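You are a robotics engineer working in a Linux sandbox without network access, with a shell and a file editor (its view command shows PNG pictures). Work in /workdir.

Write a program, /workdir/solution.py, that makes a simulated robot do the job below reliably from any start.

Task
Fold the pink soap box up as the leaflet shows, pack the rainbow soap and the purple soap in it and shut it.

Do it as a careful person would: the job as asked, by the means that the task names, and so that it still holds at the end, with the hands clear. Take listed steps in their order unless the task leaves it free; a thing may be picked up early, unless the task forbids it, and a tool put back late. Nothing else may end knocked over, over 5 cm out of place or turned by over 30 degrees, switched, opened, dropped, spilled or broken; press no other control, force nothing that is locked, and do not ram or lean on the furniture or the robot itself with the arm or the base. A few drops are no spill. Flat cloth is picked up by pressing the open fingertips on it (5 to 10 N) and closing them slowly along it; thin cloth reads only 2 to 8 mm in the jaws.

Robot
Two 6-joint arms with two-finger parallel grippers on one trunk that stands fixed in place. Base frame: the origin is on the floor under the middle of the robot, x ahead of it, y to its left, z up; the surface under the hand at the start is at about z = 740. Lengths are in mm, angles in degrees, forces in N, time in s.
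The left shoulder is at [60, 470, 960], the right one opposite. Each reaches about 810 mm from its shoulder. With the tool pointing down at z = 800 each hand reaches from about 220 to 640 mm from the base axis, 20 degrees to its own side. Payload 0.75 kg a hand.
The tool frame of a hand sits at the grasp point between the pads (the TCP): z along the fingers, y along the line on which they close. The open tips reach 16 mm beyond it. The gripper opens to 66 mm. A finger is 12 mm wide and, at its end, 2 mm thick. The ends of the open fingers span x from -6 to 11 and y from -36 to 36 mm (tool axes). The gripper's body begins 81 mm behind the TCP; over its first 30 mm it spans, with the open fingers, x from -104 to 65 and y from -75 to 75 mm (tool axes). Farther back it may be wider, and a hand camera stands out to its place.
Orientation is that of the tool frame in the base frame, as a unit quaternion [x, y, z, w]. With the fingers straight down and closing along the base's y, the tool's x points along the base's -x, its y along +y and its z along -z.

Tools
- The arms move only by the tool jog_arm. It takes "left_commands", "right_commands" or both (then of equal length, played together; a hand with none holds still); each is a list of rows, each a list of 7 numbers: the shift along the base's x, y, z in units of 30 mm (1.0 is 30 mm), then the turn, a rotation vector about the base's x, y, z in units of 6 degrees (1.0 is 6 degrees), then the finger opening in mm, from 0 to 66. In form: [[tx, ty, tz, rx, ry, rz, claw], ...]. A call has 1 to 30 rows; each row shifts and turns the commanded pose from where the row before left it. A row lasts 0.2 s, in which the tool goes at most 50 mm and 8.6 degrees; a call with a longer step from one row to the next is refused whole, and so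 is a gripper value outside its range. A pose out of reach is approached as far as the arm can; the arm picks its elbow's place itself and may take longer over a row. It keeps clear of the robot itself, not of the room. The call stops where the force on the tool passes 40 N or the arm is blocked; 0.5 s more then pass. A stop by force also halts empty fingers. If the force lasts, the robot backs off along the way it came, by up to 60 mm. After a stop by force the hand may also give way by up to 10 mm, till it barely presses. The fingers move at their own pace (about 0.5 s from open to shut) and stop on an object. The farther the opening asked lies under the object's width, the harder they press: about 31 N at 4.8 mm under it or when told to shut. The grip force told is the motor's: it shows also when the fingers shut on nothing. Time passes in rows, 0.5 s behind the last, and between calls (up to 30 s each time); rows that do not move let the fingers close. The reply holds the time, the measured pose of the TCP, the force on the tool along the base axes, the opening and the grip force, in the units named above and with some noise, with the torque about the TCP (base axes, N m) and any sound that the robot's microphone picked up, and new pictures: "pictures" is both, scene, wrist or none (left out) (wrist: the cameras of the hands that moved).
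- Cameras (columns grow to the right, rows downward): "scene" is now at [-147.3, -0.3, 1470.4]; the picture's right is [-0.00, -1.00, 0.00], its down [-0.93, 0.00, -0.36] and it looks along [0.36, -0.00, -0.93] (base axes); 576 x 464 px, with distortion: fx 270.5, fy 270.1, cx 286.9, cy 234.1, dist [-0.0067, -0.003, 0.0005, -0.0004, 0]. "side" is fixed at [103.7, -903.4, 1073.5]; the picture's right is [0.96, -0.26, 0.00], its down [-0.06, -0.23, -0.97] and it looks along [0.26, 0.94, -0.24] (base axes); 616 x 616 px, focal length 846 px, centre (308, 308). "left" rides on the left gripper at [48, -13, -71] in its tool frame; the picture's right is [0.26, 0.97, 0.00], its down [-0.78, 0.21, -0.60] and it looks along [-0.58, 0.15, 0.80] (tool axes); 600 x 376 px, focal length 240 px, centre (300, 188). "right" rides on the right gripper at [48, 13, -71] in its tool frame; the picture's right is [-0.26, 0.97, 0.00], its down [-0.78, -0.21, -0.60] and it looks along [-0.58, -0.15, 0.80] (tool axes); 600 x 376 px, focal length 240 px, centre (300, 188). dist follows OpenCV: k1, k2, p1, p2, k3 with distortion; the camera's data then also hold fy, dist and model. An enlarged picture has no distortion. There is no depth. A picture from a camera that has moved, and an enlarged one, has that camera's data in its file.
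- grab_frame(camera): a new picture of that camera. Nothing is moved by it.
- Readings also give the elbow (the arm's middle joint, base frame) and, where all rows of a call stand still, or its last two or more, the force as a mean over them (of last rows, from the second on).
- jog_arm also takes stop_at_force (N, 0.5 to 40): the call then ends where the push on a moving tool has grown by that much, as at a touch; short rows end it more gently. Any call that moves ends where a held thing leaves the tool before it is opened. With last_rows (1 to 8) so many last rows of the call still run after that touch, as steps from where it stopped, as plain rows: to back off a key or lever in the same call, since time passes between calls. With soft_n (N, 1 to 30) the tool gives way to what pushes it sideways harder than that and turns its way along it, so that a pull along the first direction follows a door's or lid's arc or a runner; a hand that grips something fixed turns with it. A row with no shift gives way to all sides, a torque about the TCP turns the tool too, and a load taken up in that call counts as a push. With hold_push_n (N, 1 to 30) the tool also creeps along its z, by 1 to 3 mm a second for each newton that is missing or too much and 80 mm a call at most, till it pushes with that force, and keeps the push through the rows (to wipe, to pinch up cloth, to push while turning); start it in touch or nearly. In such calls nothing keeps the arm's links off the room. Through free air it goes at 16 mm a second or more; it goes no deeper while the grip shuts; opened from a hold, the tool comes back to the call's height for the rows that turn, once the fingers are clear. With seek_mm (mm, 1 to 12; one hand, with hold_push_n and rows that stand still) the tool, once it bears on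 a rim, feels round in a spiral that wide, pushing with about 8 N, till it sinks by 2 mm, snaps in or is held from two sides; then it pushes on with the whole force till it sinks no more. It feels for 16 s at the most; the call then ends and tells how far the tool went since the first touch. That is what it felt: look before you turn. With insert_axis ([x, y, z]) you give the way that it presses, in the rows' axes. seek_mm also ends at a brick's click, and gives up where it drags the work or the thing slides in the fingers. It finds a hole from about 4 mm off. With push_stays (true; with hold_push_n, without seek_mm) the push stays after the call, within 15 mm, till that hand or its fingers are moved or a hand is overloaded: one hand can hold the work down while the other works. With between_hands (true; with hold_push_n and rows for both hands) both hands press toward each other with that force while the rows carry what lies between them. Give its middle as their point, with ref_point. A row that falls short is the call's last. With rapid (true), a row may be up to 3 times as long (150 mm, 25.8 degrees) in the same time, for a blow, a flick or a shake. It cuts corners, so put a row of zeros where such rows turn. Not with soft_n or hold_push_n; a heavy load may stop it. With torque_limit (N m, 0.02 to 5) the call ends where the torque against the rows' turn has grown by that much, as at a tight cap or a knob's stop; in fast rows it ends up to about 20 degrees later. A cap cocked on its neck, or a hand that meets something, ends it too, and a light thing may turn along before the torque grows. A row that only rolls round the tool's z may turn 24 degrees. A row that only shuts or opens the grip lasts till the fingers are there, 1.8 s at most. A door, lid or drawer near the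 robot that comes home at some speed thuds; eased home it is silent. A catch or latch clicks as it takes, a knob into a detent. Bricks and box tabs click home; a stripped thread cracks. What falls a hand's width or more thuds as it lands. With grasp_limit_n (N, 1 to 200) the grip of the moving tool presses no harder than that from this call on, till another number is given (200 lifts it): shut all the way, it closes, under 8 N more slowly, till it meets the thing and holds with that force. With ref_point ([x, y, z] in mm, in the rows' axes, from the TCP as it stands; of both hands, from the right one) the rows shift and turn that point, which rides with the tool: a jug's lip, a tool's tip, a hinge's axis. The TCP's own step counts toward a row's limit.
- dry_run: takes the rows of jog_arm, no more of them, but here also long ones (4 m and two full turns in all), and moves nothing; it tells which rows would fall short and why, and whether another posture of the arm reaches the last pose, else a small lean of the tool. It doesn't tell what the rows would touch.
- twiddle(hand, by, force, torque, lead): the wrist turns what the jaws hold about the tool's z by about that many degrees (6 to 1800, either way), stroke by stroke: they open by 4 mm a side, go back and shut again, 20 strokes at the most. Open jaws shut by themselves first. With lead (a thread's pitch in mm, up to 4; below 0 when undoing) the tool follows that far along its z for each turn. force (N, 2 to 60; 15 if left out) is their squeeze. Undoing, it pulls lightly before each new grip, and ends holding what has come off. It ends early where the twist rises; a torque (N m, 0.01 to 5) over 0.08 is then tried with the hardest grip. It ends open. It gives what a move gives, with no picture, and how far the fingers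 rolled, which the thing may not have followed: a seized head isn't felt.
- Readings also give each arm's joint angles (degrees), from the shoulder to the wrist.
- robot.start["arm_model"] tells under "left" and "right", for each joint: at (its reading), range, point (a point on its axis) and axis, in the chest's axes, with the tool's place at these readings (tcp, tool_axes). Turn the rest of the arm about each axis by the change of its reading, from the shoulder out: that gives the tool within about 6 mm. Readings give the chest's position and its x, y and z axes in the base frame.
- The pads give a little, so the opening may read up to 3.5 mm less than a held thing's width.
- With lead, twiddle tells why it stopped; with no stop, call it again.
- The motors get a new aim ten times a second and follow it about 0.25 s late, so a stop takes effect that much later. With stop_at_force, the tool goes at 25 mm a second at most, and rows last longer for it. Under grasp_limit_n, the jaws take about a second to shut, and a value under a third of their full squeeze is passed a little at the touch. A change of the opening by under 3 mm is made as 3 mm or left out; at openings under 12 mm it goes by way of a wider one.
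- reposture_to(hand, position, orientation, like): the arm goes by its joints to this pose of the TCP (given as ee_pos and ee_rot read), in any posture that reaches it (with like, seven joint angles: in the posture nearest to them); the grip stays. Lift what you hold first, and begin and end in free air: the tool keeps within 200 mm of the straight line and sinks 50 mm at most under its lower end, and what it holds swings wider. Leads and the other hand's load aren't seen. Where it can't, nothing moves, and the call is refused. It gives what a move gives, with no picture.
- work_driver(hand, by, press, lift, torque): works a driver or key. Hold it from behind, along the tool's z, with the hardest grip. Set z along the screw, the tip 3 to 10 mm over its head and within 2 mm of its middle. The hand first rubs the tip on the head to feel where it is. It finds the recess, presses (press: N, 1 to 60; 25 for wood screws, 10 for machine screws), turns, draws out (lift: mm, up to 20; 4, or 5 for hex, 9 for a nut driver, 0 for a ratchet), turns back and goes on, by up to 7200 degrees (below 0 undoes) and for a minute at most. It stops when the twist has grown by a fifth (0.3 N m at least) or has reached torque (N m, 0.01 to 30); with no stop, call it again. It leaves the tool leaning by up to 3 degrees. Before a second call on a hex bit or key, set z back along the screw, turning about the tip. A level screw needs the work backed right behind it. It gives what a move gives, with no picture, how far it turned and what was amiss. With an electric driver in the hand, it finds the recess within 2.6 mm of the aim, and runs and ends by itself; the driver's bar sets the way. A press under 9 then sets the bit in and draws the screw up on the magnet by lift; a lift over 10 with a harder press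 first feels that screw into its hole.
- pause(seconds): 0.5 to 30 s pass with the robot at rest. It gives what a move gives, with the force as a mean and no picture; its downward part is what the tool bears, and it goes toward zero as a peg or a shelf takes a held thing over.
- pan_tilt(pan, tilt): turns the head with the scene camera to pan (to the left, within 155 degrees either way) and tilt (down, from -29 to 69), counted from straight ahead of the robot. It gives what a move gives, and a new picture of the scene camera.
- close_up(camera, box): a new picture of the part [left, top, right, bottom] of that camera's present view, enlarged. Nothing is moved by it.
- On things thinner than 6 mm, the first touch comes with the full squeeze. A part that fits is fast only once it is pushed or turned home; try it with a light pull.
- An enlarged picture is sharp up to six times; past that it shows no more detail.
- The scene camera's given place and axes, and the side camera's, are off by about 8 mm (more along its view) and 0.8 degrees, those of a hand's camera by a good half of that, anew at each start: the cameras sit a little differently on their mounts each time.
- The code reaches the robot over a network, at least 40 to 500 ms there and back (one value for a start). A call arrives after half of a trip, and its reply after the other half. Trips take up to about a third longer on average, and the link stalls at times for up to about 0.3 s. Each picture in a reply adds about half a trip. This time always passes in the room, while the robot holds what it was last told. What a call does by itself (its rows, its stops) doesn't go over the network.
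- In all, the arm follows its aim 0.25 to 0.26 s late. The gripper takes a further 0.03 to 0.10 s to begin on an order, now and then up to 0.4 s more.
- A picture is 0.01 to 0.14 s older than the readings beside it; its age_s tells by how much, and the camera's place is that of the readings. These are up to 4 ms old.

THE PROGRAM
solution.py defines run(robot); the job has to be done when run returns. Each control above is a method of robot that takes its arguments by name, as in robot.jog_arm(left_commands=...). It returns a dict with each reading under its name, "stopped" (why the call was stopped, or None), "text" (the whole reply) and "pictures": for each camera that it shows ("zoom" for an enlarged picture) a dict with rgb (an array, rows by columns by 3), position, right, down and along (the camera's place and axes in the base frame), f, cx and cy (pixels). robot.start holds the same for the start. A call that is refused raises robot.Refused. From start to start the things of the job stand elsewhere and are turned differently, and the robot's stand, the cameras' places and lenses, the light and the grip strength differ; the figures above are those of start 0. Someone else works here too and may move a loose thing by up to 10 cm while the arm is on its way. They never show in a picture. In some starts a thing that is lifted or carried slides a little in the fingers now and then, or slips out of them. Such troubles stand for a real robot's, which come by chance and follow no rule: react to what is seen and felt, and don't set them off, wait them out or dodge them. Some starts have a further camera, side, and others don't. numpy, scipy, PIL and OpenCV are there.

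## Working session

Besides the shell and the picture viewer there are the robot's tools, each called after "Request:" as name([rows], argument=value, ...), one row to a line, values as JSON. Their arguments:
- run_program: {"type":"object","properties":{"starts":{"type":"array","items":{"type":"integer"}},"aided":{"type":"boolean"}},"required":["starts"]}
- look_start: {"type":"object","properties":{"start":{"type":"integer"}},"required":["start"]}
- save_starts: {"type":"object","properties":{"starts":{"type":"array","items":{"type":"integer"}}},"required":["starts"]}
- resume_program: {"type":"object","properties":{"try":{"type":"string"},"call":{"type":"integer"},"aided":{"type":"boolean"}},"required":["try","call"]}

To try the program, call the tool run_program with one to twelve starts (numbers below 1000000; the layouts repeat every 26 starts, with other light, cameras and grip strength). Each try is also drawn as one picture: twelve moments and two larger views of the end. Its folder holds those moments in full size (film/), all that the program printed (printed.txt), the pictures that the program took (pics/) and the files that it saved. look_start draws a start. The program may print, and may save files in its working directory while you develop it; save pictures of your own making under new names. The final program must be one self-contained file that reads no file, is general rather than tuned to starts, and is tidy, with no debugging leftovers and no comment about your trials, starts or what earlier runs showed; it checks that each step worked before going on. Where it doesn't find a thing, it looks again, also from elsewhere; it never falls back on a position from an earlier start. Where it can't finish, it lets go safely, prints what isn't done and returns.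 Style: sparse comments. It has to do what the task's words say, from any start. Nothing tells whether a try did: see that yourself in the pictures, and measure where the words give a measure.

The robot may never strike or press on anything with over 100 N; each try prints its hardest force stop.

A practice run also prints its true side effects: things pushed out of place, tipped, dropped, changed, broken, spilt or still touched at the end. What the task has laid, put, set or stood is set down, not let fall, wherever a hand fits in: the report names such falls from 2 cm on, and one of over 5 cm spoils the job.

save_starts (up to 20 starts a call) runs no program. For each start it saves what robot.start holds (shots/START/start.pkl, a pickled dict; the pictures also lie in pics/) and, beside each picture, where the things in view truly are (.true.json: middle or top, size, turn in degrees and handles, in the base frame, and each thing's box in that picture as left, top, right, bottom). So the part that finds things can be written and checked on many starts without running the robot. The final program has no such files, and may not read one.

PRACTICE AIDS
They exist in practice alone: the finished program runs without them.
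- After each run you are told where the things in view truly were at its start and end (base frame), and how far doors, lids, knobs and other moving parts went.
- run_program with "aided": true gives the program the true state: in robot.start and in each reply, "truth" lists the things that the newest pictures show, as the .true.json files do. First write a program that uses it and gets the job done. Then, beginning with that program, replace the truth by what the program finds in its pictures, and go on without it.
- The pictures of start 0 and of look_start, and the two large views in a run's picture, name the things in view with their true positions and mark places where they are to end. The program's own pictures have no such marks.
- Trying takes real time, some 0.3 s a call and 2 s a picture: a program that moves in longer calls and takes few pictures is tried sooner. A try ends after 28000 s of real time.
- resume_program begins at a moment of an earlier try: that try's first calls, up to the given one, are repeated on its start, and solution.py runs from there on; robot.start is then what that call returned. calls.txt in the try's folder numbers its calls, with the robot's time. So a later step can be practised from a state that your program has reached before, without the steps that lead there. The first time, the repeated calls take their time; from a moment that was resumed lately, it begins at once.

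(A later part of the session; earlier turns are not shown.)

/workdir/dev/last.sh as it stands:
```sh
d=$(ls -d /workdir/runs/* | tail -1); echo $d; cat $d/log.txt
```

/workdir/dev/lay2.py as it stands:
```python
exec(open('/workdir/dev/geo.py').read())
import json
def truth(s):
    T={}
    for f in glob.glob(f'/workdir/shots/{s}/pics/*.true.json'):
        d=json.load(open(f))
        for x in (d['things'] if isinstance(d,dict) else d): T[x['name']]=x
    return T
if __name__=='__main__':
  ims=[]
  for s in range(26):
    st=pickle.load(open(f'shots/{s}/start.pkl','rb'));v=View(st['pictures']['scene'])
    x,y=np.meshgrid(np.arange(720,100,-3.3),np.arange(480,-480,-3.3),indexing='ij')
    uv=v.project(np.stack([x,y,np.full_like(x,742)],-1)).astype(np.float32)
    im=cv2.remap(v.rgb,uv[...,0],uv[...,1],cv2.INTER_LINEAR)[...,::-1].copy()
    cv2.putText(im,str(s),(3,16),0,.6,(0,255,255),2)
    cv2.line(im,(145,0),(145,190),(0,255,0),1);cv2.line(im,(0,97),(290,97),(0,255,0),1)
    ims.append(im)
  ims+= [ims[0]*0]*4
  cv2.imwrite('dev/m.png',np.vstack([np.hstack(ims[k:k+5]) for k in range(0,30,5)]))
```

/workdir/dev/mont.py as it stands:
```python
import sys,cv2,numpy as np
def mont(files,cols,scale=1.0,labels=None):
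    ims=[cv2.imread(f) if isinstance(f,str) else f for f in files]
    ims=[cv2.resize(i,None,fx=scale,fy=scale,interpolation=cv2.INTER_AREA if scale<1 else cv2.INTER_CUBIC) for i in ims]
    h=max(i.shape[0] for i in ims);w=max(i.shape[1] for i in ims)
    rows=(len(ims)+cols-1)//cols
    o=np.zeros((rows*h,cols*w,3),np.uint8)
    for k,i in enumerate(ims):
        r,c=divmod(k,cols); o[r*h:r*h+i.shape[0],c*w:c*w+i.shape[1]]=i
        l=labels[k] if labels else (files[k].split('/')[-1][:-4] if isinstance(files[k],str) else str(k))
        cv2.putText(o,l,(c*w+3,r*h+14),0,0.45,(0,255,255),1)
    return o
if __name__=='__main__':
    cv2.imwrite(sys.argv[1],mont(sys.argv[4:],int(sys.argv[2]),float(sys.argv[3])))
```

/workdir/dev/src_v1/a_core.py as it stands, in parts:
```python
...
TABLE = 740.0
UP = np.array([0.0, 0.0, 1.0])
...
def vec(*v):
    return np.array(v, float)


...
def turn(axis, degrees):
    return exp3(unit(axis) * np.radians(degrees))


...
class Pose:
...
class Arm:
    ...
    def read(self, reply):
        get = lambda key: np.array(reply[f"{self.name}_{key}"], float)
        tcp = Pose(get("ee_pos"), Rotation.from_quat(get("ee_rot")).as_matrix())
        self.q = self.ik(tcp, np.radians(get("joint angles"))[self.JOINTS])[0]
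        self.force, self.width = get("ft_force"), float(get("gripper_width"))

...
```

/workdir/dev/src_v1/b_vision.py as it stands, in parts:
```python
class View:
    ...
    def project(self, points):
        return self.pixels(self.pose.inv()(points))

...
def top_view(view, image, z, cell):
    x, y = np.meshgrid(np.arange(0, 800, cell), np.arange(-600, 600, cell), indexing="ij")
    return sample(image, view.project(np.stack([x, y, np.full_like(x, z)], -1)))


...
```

Request:
run_program(starts=[0,1,5,6,8,13], aided=true)

```text
start 0: the program ran to its end; ended at 7 s after 4 calls; force stops 0; side effects: none; picture: runs/060_start0/film.png
truly, at the start (base frame, mm): pink soap box middle [259.0, 41.0, 741.0], turned -102.0 degrees; rainbow soap middle [352.0, -259.0, 758.0], turned -169.0 degrees; pink soap box inside top [260.0, 41.0, 743.0], turned -102.0 degrees; purple soap middle [363.0, -354.0, 758.0], turned -176.0 degrees; pink soap box lid middle [390.0, 12.0, 741.0], turned to -0.0 degrees (shut 90.0, open 0.0); pink soap box back wall middle [327.0, 26.0, 741.0], turned to -0.0 degrees (shut 90.0, open 0.0); pink soap box right lid wing middle [371.0, -80.0, 741.0], turned to 0.0 degrees (shut 90.0, open 0.0); pink soap box lid flap middle [448.0, -1.0, 741.0], turned to 0.0 degrees (shut 90.0, open 0.0); pink soap box right back ear middle [303.0, -75.0, 741.0], turned to 0.0 degrees (shut 90.0, open 0.0); pink soap box left lid wing middle [412.0, 104.0, 741.0], turned to 0.0 degrees (shut 90.0, open 0.0); pink soap box left back ear middle [348.0, 128.0, 741.0], turned to 0.0 degrees (shut 90.0, open 0.0); pink soap box right side middle [236.0, -61.0, 741.0], turned to 0.0 degrees (shut 90.0, open 0.0); pink soap box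 left side middle [281.0, 144.0, 741.0], turned to 0.0 degrees (shut 90.0, open 0.0); pink soap box front wall middle [190.0, 56.0, 741.0], turned to -0.0 degrees (shut 90.0, open 0.0); pink soap box left front ear middle [212.0, 158.0, 741.0], turned to 0.0 degrees (shut 90.0, open 0.0); soap board middle [358.0, -307.0, 743.0], turned -173.0 degrees
truly, at the end (base frame, mm): pink soap box middle [259.0, 41.0, 741.0], turned -102.0 degrees; rainbow soap middle [352.0, -259.0, 758.0], turned -169.0 degrees; pink soap box inside top [260.0, 41.0, 743.0], turned -102.0 degrees; purple soap middle [363.0, -354.0, 758.0], turned -176.0 degrees; soap board middle [358.0, -307.0, 743.0], turned -173.0 degrees; pink soap box left side middle [281.0, 144.0, 741.0], turned to 0.0 degrees (shut 90.0, open 0.0); pink soap box left back ear middle [348.0, 128.0, 741.0], turned to 0.0 degrees (shut 90.0, open 0.0); pink soap box left front ear middle [212.0, 158.0, 741.0], turned to 0.0 degrees (shut 90.0, open 0.0); pink soap box left lid wing middle [412.0, 104.0, 741.0], turned to 0.0 degrees (shut 90.0, open 0.0); pink soap box right lid wing middle [371.0, -80.0, 741.0], turned to 0.0 degrees (shut 90.0, open 0.0)
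truly, parts that move: pink soap box lid turns from 90 (shut) to 0 (open) degrees: -0 at the start, -0 to -0 on the way, -0 at the end; pink soap box back wall turns from 90 (shut) to 0 (open) degrees: -0 at the start, -0 to -0 on the way, -0 at the end; pink soap box right lid wing turns from 90 (shut) to 0 (open) degrees: 0 at the start, 0 to 0 on the way, 0 at the end; pink soap box lid flap turns from 90 (shut) to 0 (open) degrees: 0 at the start, 0 to 0 on the way, 0 at the end; pink soap box right back ear turns from 90 (shut) to 0 (open) degrees: 0 at the start, 0 to 0 on the way, 0 at the end; pink soap box left lid wing turns from 90 (shut) to 0 (open) degrees: 0 at the start, 0 to 0 on the way, 0 at the end; pink soap box left back ear turns from 90 (shut) to 0 (open) degrees: 0 at the start, 0 to 0 on the way, 0 at the end; pink soap box right side turns from 90 (shut) to 0 (open) degrees: 0 at the start, 0 to 0 on the way, 0 at the end

start 1: the program ran to its end; ended at 7 s after 4 calls; force stops 0; side effects: none; picture: runs/060_start1/film.png
truly, at the start (base frame, mm): pink soap box middle [337.0, 184.0, 741.0], turned 150.0 degrees; rainbow soap middle [295.0, -188.0, 758.0], turned -58.0 degrees; pink soap box inside top [337.0, 182.0, 743.0], turned 150.0 degrees; purple soap middle [380.0, -142.0, 758.0], turned -65.0 degrees; soap board middle [338.0, -165.0, 743.0], turned -62.0 degrees; pink soap box left lid wing middle [352.0, 18.0, 741.0], turned to 0.0 degrees (shut 90.0, open 0.0); pink soap box front wall middle [372.0, 244.0, 741.0], turned to -0.0 degrees (shut 90.0, open 0.0); pink soap box wall top middle [382.0, 263.0, 741.0], turned to -0.0 degrees (shut 90.0, open 0.0); pink soap box inner wall middle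 [393.0, 281.0, 741.0], turned to 0.0 degrees (shut 90.0, open 0.0); pink soap box left front ear middle [463.0, 193.0, 741.0], turned to 0.0 degrees (shut 90.0, open 0.0); pink soap box left side middle [428.0, 132.0, 741.0], turned to 0.0 degrees (shut 90.0, open 0.0); pink soap box right front ear middle [281.0, 296.0, 741.0], turned to 0.0 degrees (shut 90.0, open 0.0); pink soap box left back ear middle [394.0, 72.0, 741.0], turned to 0.0 degrees (shut 90.0, open 0.0); pink soap box lid flap middle [241.0, 15.0, 741.0], turned to 0.0 degrees (shut 90.0, open 0.0); pink soap box back wall middle [303.0, 123.0, 741.0], turned to -0.0 degrees (shut 90.0, open 0.0); pink soap box right side middle [246.0, 236.0, 741.0], turned to 0.0 degrees (shut 90.0, open 0.0)
truly, at the end (base frame, mm): pink soap box middle [337.0, 184.0, 741.0], turned 150.0 degrees; rainbow soap middle [295.0, -188.0, 758.0], turned -58.0 degrees; pink soap box inside top [337.0, 182.0, 743.0], turned 150.0 degrees; purple soap middle [380.0, -142.0, 758.0], turned -65.0 degrees; pink soap box inner wall middle [393.0, 281.0, 741.0], turned to 0.0 degrees (shut 90.0, open 0.0); pink soap box right front ear middle [281.0, 296.0, 741.0], turned to 0.0 degrees (shut 90.0, open 0.0); pink soap box wall top middle [382.0, 263.0, 741.0], turned to -0.0 degrees (shut 90.0, open 0.0); pink soap box front wall middle [372.0, 244.0, 741.0], turned to -0.0 degrees (shut 90.0, open 0.0); pink soap box right side middle [246.0, 236.0, 741.0], turned to 0.0 degrees (shut 90.0, open 0.0); soap box leaflet middle [671.0, 317.0, 873.0], turned -103.0 degrees; pink soap box left front ear middle [463.0, 193.0, 741.0], turned to 0.0 degrees (shut 90.0, open 0.0); soap board middle [338.0, -165.0, 743.0], turned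 -62.0 degrees; pink soap box right back ear middle [213.0, 175.0, 741.0], turned to 0.0 degrees (shut 90.0, open 0.0); pink soap box left side middle [428.0, 132.0, 741.0], turned to 0.0 degrees (shut 90.0, open 0.0); pink soap box back wall middle [303.0, 123.0, 741.0], turned to -0.0 degrees (shut 90.0, open 0.0)
truly, parts that move: pink soap box left lid wing turns from 90 (shut) to 0 (open) degrees: 0 at the start, 0 to 0 on the way, 0 at the end; pink soap box front wall turns from 90 (shut) to 0 (open) degrees: -0 at the start, -0 to -0 on the way, -0 at the end; pink soap box wall top turns from 90 (shut) to 0 (open) degrees: -0 at the start, -0 to -0 on the way, -0 at the end; pink soap box inner wall turns from 90 (shut) to 0 (open) degrees: 0 at the start, 0 to 0 on the way, 0 at the end; pink soap box left front ear turns from 90 (shut) to 0 (open) degrees: 0 at the start, 0 to 0 on the way, 0 at the end; pink soap box left side turns from 90 (shut) to 0 (open) degrees: 0 at the start, 0 to 0 on the way, 0 at the end; pink soap box right front ear turns from 90 (shut) to 0 (open) degrees: 0 at the start, 0 to 0 on the way, 0 at the end; pink soap box left back ear turns from 90 (shut) to 0 (open) degrees: 0 at the start, 0 to 0 on the way, 0 at the end

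start 5: the program ran to its end; ended at 7 s after 4 calls; force stops 0; side effects: none; picture: runs/060_start5/film.png
truly, at the start (base frame, mm): pink soap box middle [378.0, 115.0, 741.0], turned 32.0 degrees; rainbow soap middle [369.0, -202.0, 758.0], turned -69.0 degrees; pink soap box inside top [377.0, 117.0, 743.0], turned 32.0 degrees; purple soap middle [461.0, -175.0, 758.0], turned -76.0 degrees; pink soap box back wall middle [341.0, 174.0, 741.0], turned to -0.0 degrees (shut 90.0, open 0.0); pink soap box left back ear middle [253.0, 118.0, 741.0], turned to 0.0 degrees (shut 90.0, open 0.0); pink soap box left side middle [290.0, 60.0, 741.0], turned to 0.0 degrees (shut 90.0, open 0.0); pink soap box lid middle [307.0, 229.0, 741.0], turned to -0.0 degrees (shut 90.0, open 0.0); pink soap box front wall middle [415.0, 56.0, 741.0], turned to -0.0 degrees (shut 90.0, open 0.0); pink soap box left lid wing middle [226.0, 181.0, 741.0], turned to 0.0 degrees (shut 90.0, open 0.0); pink soap box left front ear middle [327.0, 0.0, 741.0], turned to 0.0 degrees (shut 90.0, open 0.0); pink soap box wall top middle [427.0, 38.0, 741.0], turned to -0.0 degrees (shut 90.0, open 0.0); soap board middle [415.0, -189.0, 743.0], turned -73.0 degrees; pink soap box right back ear middle [430.0, 229.0, 741.0], turned to 0.0 degrees (shut 90.0, open 0.0); pink soap box right side middle [467.0, 171.0, 741.0], turned to 0.0 degrees (shut 90.0, open 0.0); pink soap box inner wall middle [438.0, 20.0, 741.0], turned to -0.0 degrees (shut 90.0, open 0.0)
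truly, at the end (base frame, mm): pink soap box middle [378.0, 115.0, 741.0], turned 32.0 degrees; rainbow soap middle [369.0, -202.0, 758.0], turned -69.0 degrees; pink soap box inside top [377.0, 117.0, 743.0], turned 32.0 degrees; purple soap middle [461.0, -175.0, 758.0], turned -76.0 degrees; pink soap box right lid wing middle [386.0, 281.0, 741.0], turned to 0.0 degrees (shut 90.0, open 0.0); pink soap box lid flap middle [275.0, 280.0, 741.0], turned to 0.0 degrees (shut 90.0, open 0.0); pink soap box right back ear middle [430.0, 229.0, 741.0], turned to 0.0 degrees (shut 90.0, open 0.0); pink soap box lid middle [307.0, 229.0, 741.0], turned to -0.0 degrees (shut 90.0, open 0.0); soap board middle [415.0, -189.0, 743.0], turned -73.0 degrees; pink soap box back wall middle [341.0, 174.0, 741.0], turned to -0.0 degrees (shut 90.0, open 0.0); pink soap box right side middle [467.0, 171.0, 741.0], turned to 0.0 degrees (shut 90.0, open 0.0); pink soap box left lid wing middle [226.0, 181.0, 741.0], turned to 0.0 degrees (shut 90.0, open 0.0); soap box leaflet middle [713.0, 278.0, 873.0], turned -83.0 degrees; pink soap box left back ear middle [253.0, 118.0, 741.0], turned to 0.0 degrees (shut 90.0, open 0.0); pink soap box right front ear middle [504.0, 111.0, 741.0], turned to -0.0 degrees (shut 90.0, open 0.0)
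truly, parts that move: pink soap box back wall turns from 90 (shut) to 0 (open) degrees: -0 at the start, -0 to -0 on the way, -0 at the end; pink soap box left back ear turns from 90 (shut) to 0 (open) degrees: 0 at the start, 0 to 0 on the way, 0 at the end; pink soap box left side turns from 90 (shut) to 0 (open) degrees: 0 at the start, 0 to 0 on the way, 0 at the end; pink soap box lid turns from 90 (shut) to 0 (open) degrees: -0 at the start, -0 to -0 on the way, -0 at the end; pink soap box front wall turns from 90 (shut) to 0 (open) degrees: -0 at the start, -0 to -0 on the way, -0 at the end; pink soap box left lid wing turns from 90 (shut) to 0 (open) degrees: 0 at the start, 0 to 0 on the way, 0 at the end; pink soap box left front ear turns from 90 (shut) to 0 (open) degrees: 0 at the start, 0 to 0 on the way, 0 at the end; pink soap box wall top turns from 90 (shut) to 0 (open) degrees: -0 at the start, -0 to -0 on the way, -0 at the end

start 6: the program ran to its end; ended at 7 s after 4 calls; force stops 0; side effects: none; picture: runs/060_start6/film.png
truly, at the start (base frame, mm): pink soap box middle [327.0, 244.0, 741.0], turned 8.0 degrees; rainbow soap middle [495.0, -44.0, 758.0], turned 83.0 degrees; pink soap box inside top [327.0, 245.0, 743.0], turned 8.0 degrees; purple soap middle [401.0, -26.0, 758.0], turned 76.0 degrees; soap board middle [448.0, -35.0, 743.0], turned 79.0 degrees; pink soap box back wall middle [318.0, 313.0, 741.0], turned to -0.0 degrees (shut 90.0, open 0.0); pink soap box lid middle [309.0, 377.0, 741.0], turned to -0.0 degrees (shut 90.0, open 0.0); pink soap box right back ear middle [421.0, 326.0, 741.0], turned to 0.0 degrees (shut 90.0, open 0.0); pink soap box right lid wing middle [402.0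, 392.0, 741.0], turned to 0.0 degrees (shut 90.0, open 0.0); pink soap box lid flap middle [301.0, 436.0, 741.0], turned to 0.0 degrees (shut 90.0, open 0.0); pink soap box right side middle [431.0, 258.0, 741.0], turned to 0.0 degrees (shut 90.0, open 0.0); pink soap box inner wall middle [342.0, 132.0, 741.0], turned to -0.0 degrees (shut 90.0, open 0.0); pink soap box left back ear middle [214.0, 298.0, 741.0], turned to 0.0 degrees (shut 90.0, open 0.0); pink soap box left lid wing middle [215.0, 366.0, 741.0], turned to 0.0 degrees (shut 90.0, open 0.0); pink soap box wall top middle [339.0, 153.0, 741.0], turned to -0.0 degrees (shut 90.0, open 0.0); pink soap box front wall middle [337.0, 174.0, 741.0], turned to -0.0 degrees (shut 90.0, open 0.0)
truly, at the end (base frame, mm): pink soap box middle [327.0, 244.0, 741.0], turned 8.0 degrees; rainbow soap middle [495.0, -44.0, 758.0], turned 83.0 degrees; pink soap box inside top [327.0, 245.0, 743.0], turned 8.0 degrees; purple soap middle [401.0, -26.0, 758.0], turned 76.0 degrees; pink soap box right lid wing middle [402.0, 392.0, 741.0], turned to 0.0 degrees (shut 90.0, open 0.0); pink soap box lid flap middle [301.0, 436.0, 741.0], turned to 0.0 degrees (shut 90.0, open 0.0); pink soap box lid middle [309.0, 377.0, 741.0], turned to -0.0 degrees (shut 90.0, open 0.0); pink soap box right back ear middle [421.0, 326.0, 741.0], turned to 0.0 degrees (shut 90.0, open 0.0); pink soap box back wall middle [318.0, 313.0, 741.0], turned to -0.0 degrees (shut 90.0, open 0.0); pink soap box left lid wing middle [215.0, 366.0, 741.0], turned to 0.0 degrees (shut 90.0, open 0.0); pink soap box right side middle [431.0, 258.0, 741.0], turned to 0.0 degrees (shut 90.0, open 0.0); pink soap box left back ear middle [214.0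, 298.0, 741.0], turned to 0.0 degrees (shut 90.0, open 0.0); pink soap box left side middle [223.0, 229.0, 741.0], turned to 0.0 degrees (shut 90.0, open 0.0); pink soap box right front ear middle [440.0, 188.0, 741.0], turned to 0.0 degrees (shut 90.0, open 0.0); pink soap box front wall middle [337.0, 174.0, 741.0], turned to -0.0 degrees (shut 90.0, open 0.0); pink soap box wall top middle [339.0, 153.0, 741.0], turned to -0.0 degrees (shut 90.0, open 0.0)
truly, parts that move: pink soap box back wall turns from 90 (shut) to 0 (open) degrees: -0 at the start, -0 to -0 on the way, -0 at the end; pink soap box lid turns from 90 (shut) to 0 (open) degrees: -0 at the start, -0 to -0 on the way, -0 at the end; pink soap box right back ear turns from 90 (shut) to 0 (open) degrees: 0 at the start, 0 to 0 on the way, 0 at the end; pink soap box right lid wing turns from 90 (shut) to 0 (open) degrees: 0 at the start, 0 to 0 on the way, 0 at the end; pink soap box lid flap turns from 90 (shut) to 0 (open) degrees: 0 at the start, 0 to 0 on the way, 0 at the end; pink soap box right side turns from 90 (shut) to 0 (open) degrees: 0 at the start, 0 to 0 on the way, 0 at the end; pink soap box inner wall turns from 90 (shut) to 0 (open) degrees: -0 at the start, -0 to -0 on the way, -0 at the end; pink soap box left back ear turns from 90 (shut) to 0 (open) degrees: 0 at the start, 0 to 0 on the way, 0 at the end

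start 8: the program ran to its end; ended at 7 s after 4 calls; force stops 0; side effects: none; picture: runs/060_start8/film.png
truly, at the start (base frame, mm): pink soap box middle [351.0, 97.0, 741.0], turned -118.0 degrees; rainbow soap middle [343.0, -281.0, 758.0], turned -29.0 degrees; pink soap box inside top [353.0, 96.0, 743.0], turned -118.0 degrees; purple soap middle [395.0, -200.0, 758.0], turned -36.0 degrees; soap board middle [369.0, -241.0, 743.0], turned -33.0 degrees; pink soap box right lid wing middle [428.0, -50.0, 741.0], turned to 0.0 degrees (shut 90.0, open 0.0); pink soap box right back ear middle [364.0, -27.0, 741.0], turned to 0.0 degrees (shut 90.0, open 0.0); pink soap box front wall middle [290.0, 130.0, 741.0], turned to -0.0 degrees (shut 90.0, open 0.0); pink soap box wall top middle [271.0, 140.0, 741.0], turned to -0.0 degrees (shut 90.0, open 0.0); pink soap box right front ear middle [241.0, 37.0, 741.0], turned to -0.0 degrees (shut 90.0, open 0.0); pink soap box inner wall middle [252.0, 149.0, 741.0], turned to -0.0 degrees (shut 90.0, open 0.0); pink soap box right side middle [303.0, 5.0, 741.0], turned to 0.0 degrees (shut 90.0, open 0.0); pink soap box back wall middle [413.0, 65.0, 741.0], turned to -0.0 degrees (shut 90.0, open 0.0); pink soap box left front ear middle [338.0, 222.0, 741.0], turned to 0.0 degrees (shut 90.0, open 0.0); pink soap box left side middle [400.0, 190.0, 741.0], turned to 0.0 degrees (shut 90.0, open 0.0); pink soap box lid middle [470.0, 35.0, 741.0], turned to -0.0 degrees (shut 90.0, open 0.0)
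truly, at the end (base frame, mm): pink soap box middle [351.0, 97.0, 741.0], turned -118.0 degrees; rainbow soap middle [343.0, -281.0, 758.0], turned -29.0 degrees; pink soap box inside top [353.0, 96.0, 743.0], turned -118.0 degrees; purple soap middle [395.0, -200.0, 758.0], turned -36.0 degrees; soap board middle [369.0, -241.0, 743.0], turned -33.0 degrees; pink soap box left front ear middle [338.0, 222.0, 741.0], turned to 0.0 degrees (shut 90.0, open 0.0); pink soap box left side middle [400.0, 190.0, 741.0], turned to 0.0 degrees (shut 90.0, open 0.0); pink soap box left back ear middle [461.0, 158.0, 741.0], turned to 0.0 degrees (shut 90.0, open 0.0); pink soap box inner wall middle [252.0, 149.0, 741.0], turned to -0.0 degrees (shut 90.0, open 0.0); pink soap box wall top middle [271.0, 140.0, 741.0], turned to -0.0 degrees (shut 90.0, open 0.0); pink soap box front wall middle [290.0, 130.0, 741.0], turned to -0.0 degrees (shut 90.0, open 0.0); pink soap box left lid wing middle [516.0, 118.0, 741.0], turned to 0.0 degrees (shut 90.0, open 0.0)
truly, parts that move: pink soap box right lid wing turns from 90 (shut) to 0 (open) degrees: 0 at the start, 0 to 0 on the way, 0 at the end; pink soap box right back ear turns from 90 (shut) to 0 (open) degrees: 0 at the start, 0 to 0 on the way, 0 at the end; pink soap box front wall turns from 90 (shut) to 0 (open) degrees: -0 at the start, -0 to -0 on the way, -0 at the end; pink soap box wall top turns from 90 (shut) to 0 (open) degrees: -0 at the start, -0 to -0 on the way, -0 at the end; pink soap box right front ear turns from 90 (shut) to 0 (open) degrees: -0 at the start, -0 to -0 on the way, -0 at the end; pink soap box inner wall turns from 90 (shut) to 0 (open) degrees: -0 at the start, -0 to -0 on the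 way, -0 at the end; pink soap box right side turns from 90 (shut) to 0 (open) degrees: 0 at the start, 0 to 0 on the way, 0 at the end; pink soap box back wall turns from 90 (shut) to 0 (open) degrees: -0 at the start, -0 to -0 on the way, -0 at the end

start 13: the program ran to its end; ended at 7 s after 4 calls; force stops 0; side effects: none; picture: runs/060_start13/film.png
truly, at the start (base frame, mm): pink soap box middle [331.0, 227.0, 741.0], turned -123.0 degrees; rainbow soap middle [367.0, -187.0, 758.0], turned 36.0 degrees; pink soap box inside top [332.0, 226.0, 743.0], turned -123.0 degrees; purple soap middle [317.0, -106.0, 758.0], turned 29.0 degrees; pink soap box back wall middle [389.0, 189.0, 741.0], turned to -0.0 degrees (shut 90.0, open 0.0); pink soap box lid middle [443.0, 153.0, 741.0], turned to -0.0 degrees (shut 90.0, open 0.0); pink soap box front wall middle [272.0, 265.0, 741.0], turned to -0.0 degrees (shut 90.0, open 0.0); pink soap box left side middle [388.0, 314.0, 741.0], turned to 0.0 degrees (shut 90.0, open 0.0); pink soap box left back ear middle [445.0, 276.0, 741.0], turned to 0.0 degrees (shut 90.0, open 0.0); pink soap box right side middle [273.0, 139.0, 741.0], turned to 0.0 degrees (shut 90.0, open 0.0); pink soap box right back ear middle [331.0, 102.0, 741.0], turned to 0.0 degrees (shut 90.0, open 0.0); pink soap box wall top middle [254.0, 277.0, 741.0], turned to -0.0 degrees (shut 90.0, open 0.0); soap board middle [342.0, -147.0, 743.0], turned 32.0 degrees; pink soap box left lid wing middle [497.0, 231.0, 741.0], turned to 0.0 degrees (shut 90.0, open 0.0); pink soap box left front ear middle [329.0, 353.0, 741.0], turned to 0.0 degrees (shut 90.0, open 0.0); pink soap box right lid wing middle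 [393.0, 73.0, 741.0], turned to 0.0 degrees (shut 90.0, open 0.0)
truly, at the end (base frame, mm): pink soap box middle [331.0, 227.0, 741.0], turned -123.0 degrees; rainbow soap middle [367.0, -187.0, 758.0], turned 36.0 degrees; pink soap box inside top [332.0, 226.0, 743.0], turned -123.0 degrees; purple soap middle [317.0, -106.0, 758.0], turned 29.0 degrees; pink soap box left front ear middle [329.0, 353.0, 741.0], turned to 0.0 degrees (shut 90.0, open 0.0); pink soap box left side middle [388.0, 314.0, 741.0], turned to 0.0 degrees (shut 90.0, open 0.0); pink soap box left back ear middle [445.0, 276.0, 741.0], turned to 0.0 degrees (shut 90.0, open 0.0); pink soap box wall top middle [254.0, 277.0, 741.0], turned to -0.0 degrees (shut 90.0, open 0.0); pink soap box inner wall middle [237.0, 288.0, 741.0], turned to -0.0 degrees (shut 90.0, open 0.0); pink soap box front wall middle [272.0, 265.0, 741.0], turned to -0.0 degrees (shut 90.0, open 0.0); pink soap box left lid wing middle [497.0, 231.0, 741.0], turned to 0.0 degrees (shut 90.0, open 0.0); pink soap box back wall middle [389.0, 189.0, 741.0], turned to -0.0 degrees (shut 90.0, open 0.0); soap board middle [342.0, -147.0, 743.0], turned 32.0 degrees; pink soap box lid middle [443.0, 153.0, 741.0], turned to -0.0 degrees (shut 90.0, open 0.0); pink soap box right front ear middle [215.0, 178.0, 741.0], turned to 0.0 degrees (shut 90.0, open 0.0); pink soap box right side middle [273.0, 139.0, 741.0], turned to 0.0 degrees (shut 90.0, open 0.0)
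truly, parts that move: pink soap box back wall turns from 90 (shut) to 0 (open) degrees: -0 at the start, -0 to -0 on the way, -0 at the end; pink soap box lid turns from 90 (shut) to 0 (open) degrees: -0 at the start, -0 to -0 on the way, -0 at the end; pink soap box front wall turns from 90 (shut) to 0 (open) degrees: -0 at the start, -0 to -0 on the way, -0 at the end; pink soap box left side turns from 90 (shut) to 0 (open) degrees: 0 at the start, 0 to 0 on the way, 0 at the end; pink soap box left back ear turns from 90 (shut) to 0 (open) degrees: 0 at the start, 0 to 0 on the way, 0 at the end; pink soap box right side turns from 90 (shut) to 0 (open) degrees: 0 at the start, 0 to 0 on the way, 0 at the end; pink soap box right back ear turns from 90 (shut) to 0 (open) degrees: 0 at the start, 0 to 0 on the way, 0 at the end; pink soap box wall top turns from 90 (shut) to 0 (open) degrees: -0 at the start, -0 to -0 on the way, -0 at the end
```

```bash
cd /workdir; sh dev/last.sh; ls -la --time-style=full-iso runs/06*/calls.txt; cat runs/065*/calls.txt; python3 dev/mont.py dev/m.png 3 0.8 runs/06[0-5]*/pics/*zoom.png
```

```text
/workdir/runs/060_start8
#3 [[454.6 308.5]
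 [ 98.8 308.5]
 [407.1 171. ]
 [151.9 170.9]] torque: [-0.06, 0.08, 0.01]
right_gripper_width: 66.0
right_grip_force: 0.2
right_joint angles: [0.1, -10.4, 0.0, 121.0, 0.0, 59.9, 0.2]
right_elbow: [63.9, -469.9, 1266.0]
chest position: [-0.1, -0.1, 960.1]
chest axes: [[1.0, 0.0, 0.0], [0.0, 1.0, 0.0], [0.0, 0.0, 1.0]]
head pan, tilt: [0.0, 52.9]
#4 [461 576 3] 1.61 times; it has an f, cx and cy of its own
-rw-r--r-- 1 agent agent 66 1970-01-01 00:00:00.000000000 +0000 runs/060_start0/calls.txt
-rw-r--r-- 1 agent agent 66 1970-01-01 00:00:00.000000000 +0000 runs/060_start1/calls.txt
-rw-r--r-- 1 agent agent 66 1970-01-01 00:00:00.000000000 +0000 runs/060_start13/calls.txt
-rw-r--r-- 1 agent agent 66 1970-01-01 00:00:00.000000000 +0000 runs/060_start5/calls.txt
-rw-r--r-- 1 agent agent 66 1970-01-01 00:00:00.000000000 +0000 runs/060_start6/calls.txt
-rw-r--r-- 1 agent agent 66 1970-01-01 00:00:00.000000000 +0000 runs/060_start8/calls.txtcat: 'runs/065*/calls.txt': No such file or directory
```

View /workdir/dev/m.png

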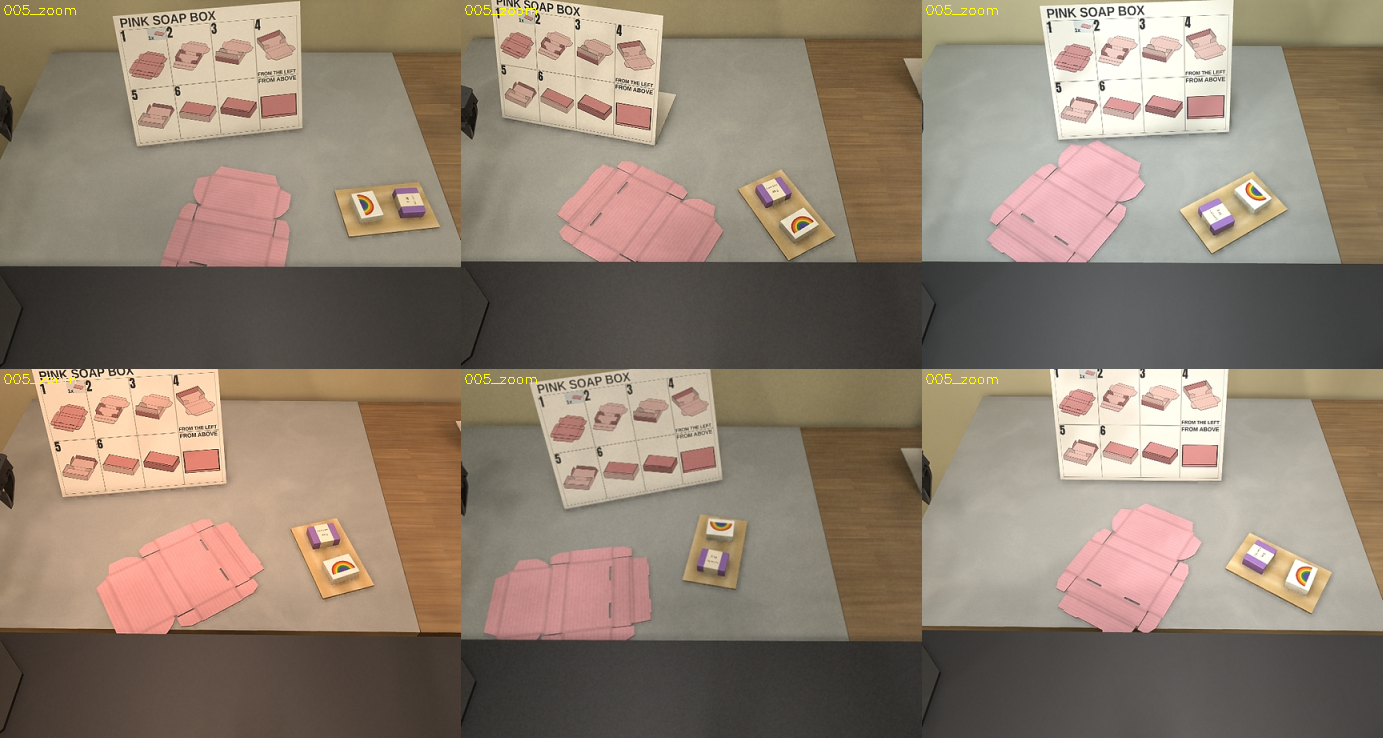

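```bash
cd /workdir; for r in 030 031 032 033; do echo "## $r"; sed -n '/^def experiment/,/^RESUME/p' runs/${r}_start9/solution.py | grep -v ^RESUME; done | cut -c1-220; cat runs/034_start9/log.txt | cut -c1-200 | head -50
```

```text
## 030
def experiment(job):
    rig=job.rig;L,R=rig.arms
    job.let_go(L);job.hold(L,(0,40,CARD),aim(job.box.yaw-90,35,180));job.relocate(L)
    c=Crease(job.box,'front wall',0,12,90,24,76.3);TRUTH('','right')
    rig.move(R, c.pose(84, 8), claw=24)
    rig.move(R, c.pose(82, 6), c.pose(79, 0), speed=6, load=-2 * UP)
    for part in ((4,8,12,18,24,30),(38,46,54,62,70,80,90)):
        rows=[]
        for a in part:
            z=np.clip(76*sind(a)-5-0.2*a,0,56);rows+=R.rows([c.pose(c.touching(a,z)-1.5-a/30,z,np.interp(a,[60,90],[12,22]))],5,load=c.vector(-4,2*cosd(a)))
        rig.send({R:rows});LOG(z,c.place(R),R.force);TRUTH('raise','right')
        assert ang('front wall',None)>2
    for part in((15,30,45),(60,75,90),(100,110,120)):
        rig.move(R,*[c.pose(-3-23*sind(b),39+23*cosd(b),np.interp(b,[70,120],[22,12])) for b in part],speed=5,load=c.vector(-4*cosd(part[-1]),-4*sind(part[-1])))
        LOG(c.place(R),R.force);TRUTH('curl','right')
    PX.pause(seconds=3)
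    ZOOM('side',c.origin,90)
    rig.move(R,c.pose(-22,50,20),c.pose(-5,75,20),c.pose(40,85,20),speed=10,load=np.zeros(3));TRUTH('rest','right')
    ZOOM('side',c.origin,90)
    job.let_go(L,25);job.hold(L,(0,68,CARD),aim(job.box.yaw-90,35,180))
    CHECK('curled',job)

## 031
def experiment(job):
    rig=job.rig;L,R=rig.arms
    c=Crease(job.box,'front wall',0,12,90,24,76.3);TRUTH('','right')
    def go(pts,load):
        rows=[]
        for o,i in pts:
            p,w=job.straddle(c,o,i);rows+=R.rows([p],4,claw=w,load=c.vector(*load))
        rig.send({R:rows});h=vec(0,R.width/2,0)*np.sign(c.finger[1])
        f=lambda p:vec((p-c.origin)@c.out,p[2]-740)
        LOG(pts[-1],'O',f(R.pose(h)),'I',f(R.pose(-h)),R.width,vec(R.force@c.out,R.force[2]));TRUTH('','right')
    p,w=job.straddle(c,(62,66),(34,78));rig.move(R,p,claw=w)
    go([((58,42),(30,55)),((42,42),(14,57)),((26,40),(-2,56))],(-2,0))
    go([((12,35),(-16,53)),((1,29),(-25,47))],(-5,0))
    go([((0,25),(-26,40))],(-6,-4))
    go([((0,21),(-25,31))],(-5,-5))
    go([((0,18),(-22,23))],(-3,-5))
    ZOOM('side',c.origin,90)
    go([((0,15),(-17,17))],(-2,-3))
    go([((1,13),(-11,13))],(0,-1))
    p,w=job.straddle(c,(1.5,13),(-8,13))
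    r=rig.send({R:R.rows([p],claw=0,load=np.zeros(3))+R.stay(5)});LOG(R.width,r['text'][-300:]);TRUTH('pinched','right')
    ZOOM('side',c.origin,90)
    rig.send({R:R.stay(3,claw=30)+R.rows([p.shifted(0,0,60)],15)});TRUTH('rest','right')
    ZOOM('side',c.origin,90)
    CHECK('rolled',job)

## 032
def experiment(job):
    rig=job.rig;L,R=rig.arms;TRUTH('','left')
    job.carry(L,'left side',flat_pose(345,55,-25));job.relocate(L)
    job.hold(L,(0,40,CARD),aim(job.box.yaw-90,35,180))
    C=lambda w:Crease(job.box,'front wall',0,12,90,w,76.3)
    rig.travel(R,C(40).pose(60,90),claw=66);job.relocate(R);TRUTH('held')
    c=C(30)
    job.pry(R,c,10,48,42);TRUTH('rest','right')
    assert ang('wall top',None)>3
    CHECK('pried',job)
    rig.move(R, c.pose(82, 6), c.pose(79, 0), speed=6, load=-2 * UP)
    rows=[]
    for a in (4,8,12,18,24,30):
        z=np.clip(76*sind(a)-5-0.2*a,0,56);rows+=R.rows([c.pose(c.touching(a,z)-1.5-a/30,z)],5,load=c.vector(-3,1))
    rig.send({R:rows});LOG(z,c.place(R),R.force);TRUTH('raise','right')
    assert ang('front wall',None)>2
    for u,z,l in ((46,35,12),(34,42,14),(20,48,17),(6,53,20),(-7,55,20),(-17,52,18),(-22,47,15),(-22,42,12)):
        m=rig.servo(R,c.pose(u,z,l),tolerance=3,tries=2);LOG(u,z,c.place(R),rig.servoed);TRUTH('','right')
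    PX.pause(seconds=3)
    rig.move(R,c.pose(-20,52,20),c.pose(-5,75,20),c.pose(40,85,20),speed=10,load=np.zeros(3));TRUTH('rest','right')
    job.let_go(L,25);job.hold(L,(0,68,CARD),aim(job.box.yaw-90,35,180))
    CHECK('curled',job)
    def go(o,i):
        p,w=job.straddle(c,o,i);rig.servo(R,p,12,w,2,3)
        h=vec(0,R.width/2,0)*np.sign(c.finger[1])
        f=lambda p:vec((p-c.origin)@c.out,p[2]-740)
        LOG(o,i,'O',f(R.pose(h)),'I',f(R.pose(-h)),R.width,rig.servoed);TRUTH('','right')
        assert ang('front wall',None)<97
    p,w=job.straddle(c,(60,62),(32,80));rig.move(R,p,claw=w)
    for o,i in(((57,36),(29,56)),((42,36),(14,56)),((28,33),(0,55)),((16,29),(-12,51)),((7,24),(-21,44)),((5,22),(-23,37)),((3,20),(-23,30)),((2,17),(-21,23)),((2,15),(-17,18)),((2,13),(-12,14))):
        go(o,i)
    ZOOM('side',c.origin,90)
    p,w=job.straddle(c,(1.5,13),(-8,13))
    r=rig.send({R:R.rows([p],claw=0,load=np.zeros(3))+R.stay(5)});LOG(R.width,[l for l in r['text'].split('\n') if 'sound' in l or 'click' in l],list(r));TRUTH('pinched','right')
    ZOOM('side',c.origin,90)
    rig.send({R:R.stay(3,claw=30)+R.rows([p.shifted(0,0,60)],15)});TRUTH('rest','right')
    ZOOM('side',c.origin,90)
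    CHECK('rolled',job)

## 033
def experiment(job):
    rig=job.rig;L,R=rig.arms;TRUTH('','left')
    c=Crease(job.box,'front wall',0,12,90,30,76.3)
    def go(o,i):
        p,w=job.straddle(c,o,i);rig.servo(R,p,12,w,2,3)
        h=vec(0,R.width/2,0)*np.sign(c.finger[1])
        f=lambda p:vec((p-c.origin)@c.out,p[2]-740)
        LOG(o,i,'O',f(R.pose(h)),'I',f(R.pose(-h)),R.width,rig.servoed);TRUTH('','right')
        assert ang('front wall',None)<97
    p,w=job.straddle(c,(60,62),(32,80));rig.move(R,p,claw=w)
    for o,i in(((57,36),(29,56)),((42,36),(14,56)),((28,33),(0,55)),((16,29),(-12,51)),((7,24),(-21,44)),((5,22),(-23,37)),((3,20),(-23,30)),((2,17),(-21,23)),((2,15),(-17,18)),((2,13),(-12,14))):
        go(o,i)
    ZOOM('side',c.origin,90)
    p,w=job.straddle(c,(1.5,13),(-8,13))
    r=rig.send({R:R.rows([p],claw=0,load=np.zeros(3))+R.stay(5)});LOG(R.width,[l for l in r['text'].split('\n') if 'sound' in l or 'click' in l],list(r));TRUTH('pinched','right')
    ZOOM('side',c.origin,90)
    rig.send({R:R.stay(3,claw=30)+R.rows([p.shifted(0,0,60)],15)});TRUTH('rest','right')
    ZOOM('side',c.origin,90)
    for dz in (20,-20):
        LOG(R.target.to(R.pose)[:3],R.trim[:3]);rig.move(R,R.target.shifted(dz,dz,dz),free=True)
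    LOG(R.target.to(R.pose)[:3],R.trim[:3])
    CHECK('rolled',job)

#193  T {IW:9.2 RBE:85.9 LBE:85.9 WT:37.2 FW:45.7 RFE:86.5 LFE:85.5 RS:78.9} [344.0 56.0 741.0 -25.0 0]
#197 [57 36] [29 56] O [54.6 35.6] I [27.4 55.3] 33.6 [3.5 2]
#198  T {} [344.0 56.0 741.0 -25.0 0]
#200 [42 36] [14 56] O [40.9 36. ] I [13.5 55.4] 33.6 [1.4 1]
#201  T {WT:39.2 FW:59.1} [344.0 56.0 742.0 -25.0 0]
#202 [28 33] [0 55] O [27.6 34.2] I [-1.3 56.5] 36.5 [4.5 0]
#203  T {WT:45.6 IW:10.1 FW:70.1} [344.0 56.0 742.0 -25.0 0]
#204 [16 29] [-12 51] O [15.4 29.5] I [-13.1  52.4] 36.5 [5.2 0]
#205  T {WT:52.7 IW:11.9 FW:79.6 LFE:87.0 LS:80.4} [344.0 56.0 741.0 -25.0 0]
#208 [7 24] [-21 44] O [ 5.9 24.3] I [-22.1  44.6] 34.6 [3.7 2]
#209  T {WT:63.2 IW:19.8 FW:86.1 LFE:93.6} [344.0 56.0 741.0 -25.0 0]
#212 [5 22] [-23 37] O [ 4.2 24.3] I [-24.5  39.8] 32.6 [8.7 2]
#213  T {WT:68.1 IW:25.9 FW:88.4 LFE:98.4 RS:82.3 LS:82.3} [344.0 56.0 741.0 -25.0 0]
#216 [3 20] [-23 30] O [ 5.4 17. ] I [-21.3  27. ] 28.5 [15.8 2]
#217  T {WT:96.8 FW:87.1 IW:36.0 LFE:89.4 RS:89.7 LS:89.7} [344.0 56.0 741.0 -25.0 0]
#218 [2 17] [-21 23] O [ 1.3 15.4] I [-22.2  21.6] 24.3 [10.0 0]
#219  T {IW:41.7} [344.0 56.0 741.0 -25.0 0]
#221 [2 12] [-20 16] O [ 2.4 11.8] I [-19.7  15.8] 22.4 [7.7 1]
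#222  T {WT:98.4 FW:88.2 IW:57.1} [344.0 56.0 741.0 -25.0 0]
#223 [2 9] [-19 11] O [ 1.9 10.7] I [-20.1  12.8] 22.1 [7.6 0]
#224  T {} [344.0 56.0 741.0 -25.0 0]
#224 checkpoint wedged t 391.8
#225 0 18.9 32.6 [] []
#226 pinched T {WT:96.8 IW:59.5 BW:2.6} [344.0 56.0 744.0 -25.0 3]
#227 7 9.9 32.4 [] []
#228 pinched T {IW:108.1 WT:70.5 FW:89.7 BW:0.0 RS:88.4 LS:88.4} [344.0 56.0 741.0 -25.0 0]
#229 14 11.8 33.3 [] []
#230 pinched T {IW:107.1 WT:68.4} [344.0 56.0 741.0 -25.0 0]
#231 7 9.6 33.3 [] []
#232 pinched T {WT:70.9} [344.0 55.0 741.0 -25.0 0]
#233 0 8.3 33.3 [] []
#234 pinched T {WT:74.2} [344.0 55.0 741.0 -25.0 0]
#235 10 10.2 33.0 [] []
#236 pinched T {IW:108.2 WT:71.2} [344.0 55.0 741.0 -25.0 0]
#237 0 8.3 33.5 [heard: click, click] []
#238 pinched T {IW:100.0 WT:80.7} [344.0 55.0 742.0 -25.0 0]
#241 rest T {WT:79.7 IW:99.0 RFE:89.4} [344.0 55.0 742.0 -25.0 0]
#242 checkpoint rolled t 408.5
```

```bash
cd /workdir; cat > dev/col.py <<'E'
exec(open('/workdir/dev/lay2.py').read().split("if __name__")[0])
def load(f):
    d=json.load(open(f[:-4]+'.json'));d['rgb']=cv2.imread(f)[...,::-1].copy();return d
np.set_printoptions(precision=2)
print(json.load(open('runs/060_start0/pics/005_zoom.json')))
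ims=[]
for s in(0,1,5,6,8,13):
    v=View(load(f'runs/060_start{s}/pics/005_zoom.png'));T=truth(s)
    top=top_view(v,v.rgb,TABLE,4.)[60:140,70:250].reshape(-1,3);g=np.nanmedian(top,0);rgb=v.rgb/(g/g.mean())
    def col(n,off,z):
        t=T[n];p=Pose((*t['centre'][:2],z),turn(UP,t['yaw']))(off);u=v.project(p).round().astype(int)
        r,gg,b=np.log(np.median(rgb[u[1]-2:u[1]+3,u[0]-2:u[0]+3].reshape(-1,3),0)+8);return vec(r+b-2*gg,r-b,np.exp((r+gg+b)/3)/(g.mean()+8))
    print(s,g,'pink',col('pink soap box',(0,20,0),743),'board',col('soap board',(48,0,0),746))
    for n in('rainbow soap','purple soap'):
        t=T[n];x,y=np.meshgrid(np.arange(-55,55,.6),np.arange(-55,55,.6))
        uv=v.project(Pose((*t['centre'][:2],770),turn(UP,t['yaw']))(np.stack([x,-y,0*x],-1))).astype(np.float32)
        ims.append(cv2.remap(np.clip(rgb,0,255).astype(np.uint8),uv[...,0],uv[...,1],cv2.INTER_CUBIC)[...,::-1])
# wrist picture, rectified in the soap's top plane
row=[]
for f,P in(('426',None),):pass
cv2.imwrite('dev/m.png',np.vstack([np.hstack(ims[0::2]),np.hstack(ims[1::2])]))
E
python3 dev/col.py; grep -n -A3 "lifted" runs/059_start9/log.txt | head -12; cat runs/059_start9/pics/419_right.json
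```

```text
{'position': [-126.4, 0.1, 1489.9], 'right': [0.0014, -1.0, 0.0], 'down': [-0.7979, -0.0011, -0.6028], 'along': [0.6028, 0.0009, -0.7979], 'f': 501.7, 'cx': 304.0, 'cy': 221.3, 'age_s': 0.106}
0 [158.25 144.77 131.92] pink [0.32 0.2  1.05] board [-0.24  0.45  0.98]
1 [166.94 155.41 141.75] pink [0.33 0.21 1.12] board [-0.21  0.45  0.92]
5 [199.53 163.42 139.75] pink [0.26 0.14 1.13] board [-0.22  0.44  0.94]
6 [145.47 137.44 126.  ] pink [0.34 0.2  1.2 ] board [-0.19  0.41  1.02]
8 [194.75 182.73 172.42] pink [0.3  0.16 1.12] board [-0.2   0.42  0.93]
13 [186.76 183.74 180.46] pink [0.3  0.19 1.11] board [-0.19  0.4   0.98]
4:#369 lifted T {} [345.0 56.0 741.0 -24.0 0]
5-#369 [-1.1  6.9 -0.9]
6-#371 above T {} [345.0 56.0 741.0 -24.0 0]
7-#371 [[rainbow soap [-35.8  -0.6  73. ] -90.0] [purple soap [ 239.3 -343.3   18. ] -148.0]]
--
14:#379 lifted T {} [345.0 57.0 741.0 -24.0 0]
15-#379 [-1.6  7.8 -0.8]
16-#381 above T {} [345.0 57.0 741.0 -24.0 0]
17-#381 [[rainbow soap [-34.9  -0.2  15. ] -90.0] [purple soap [31.8 -0.1 72. ] -90.0]]
{"position": [336.2, -259.4, 892.6], "right": [0.029, 0.992, 0.1227], "down": [0.58, -0.1166, 0.8063], "along": [0.8141, 0.0477, -0.5788], "f": 240.3, "cx": 300.0, "cy": 188.0, "age_s": 0.046}
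```

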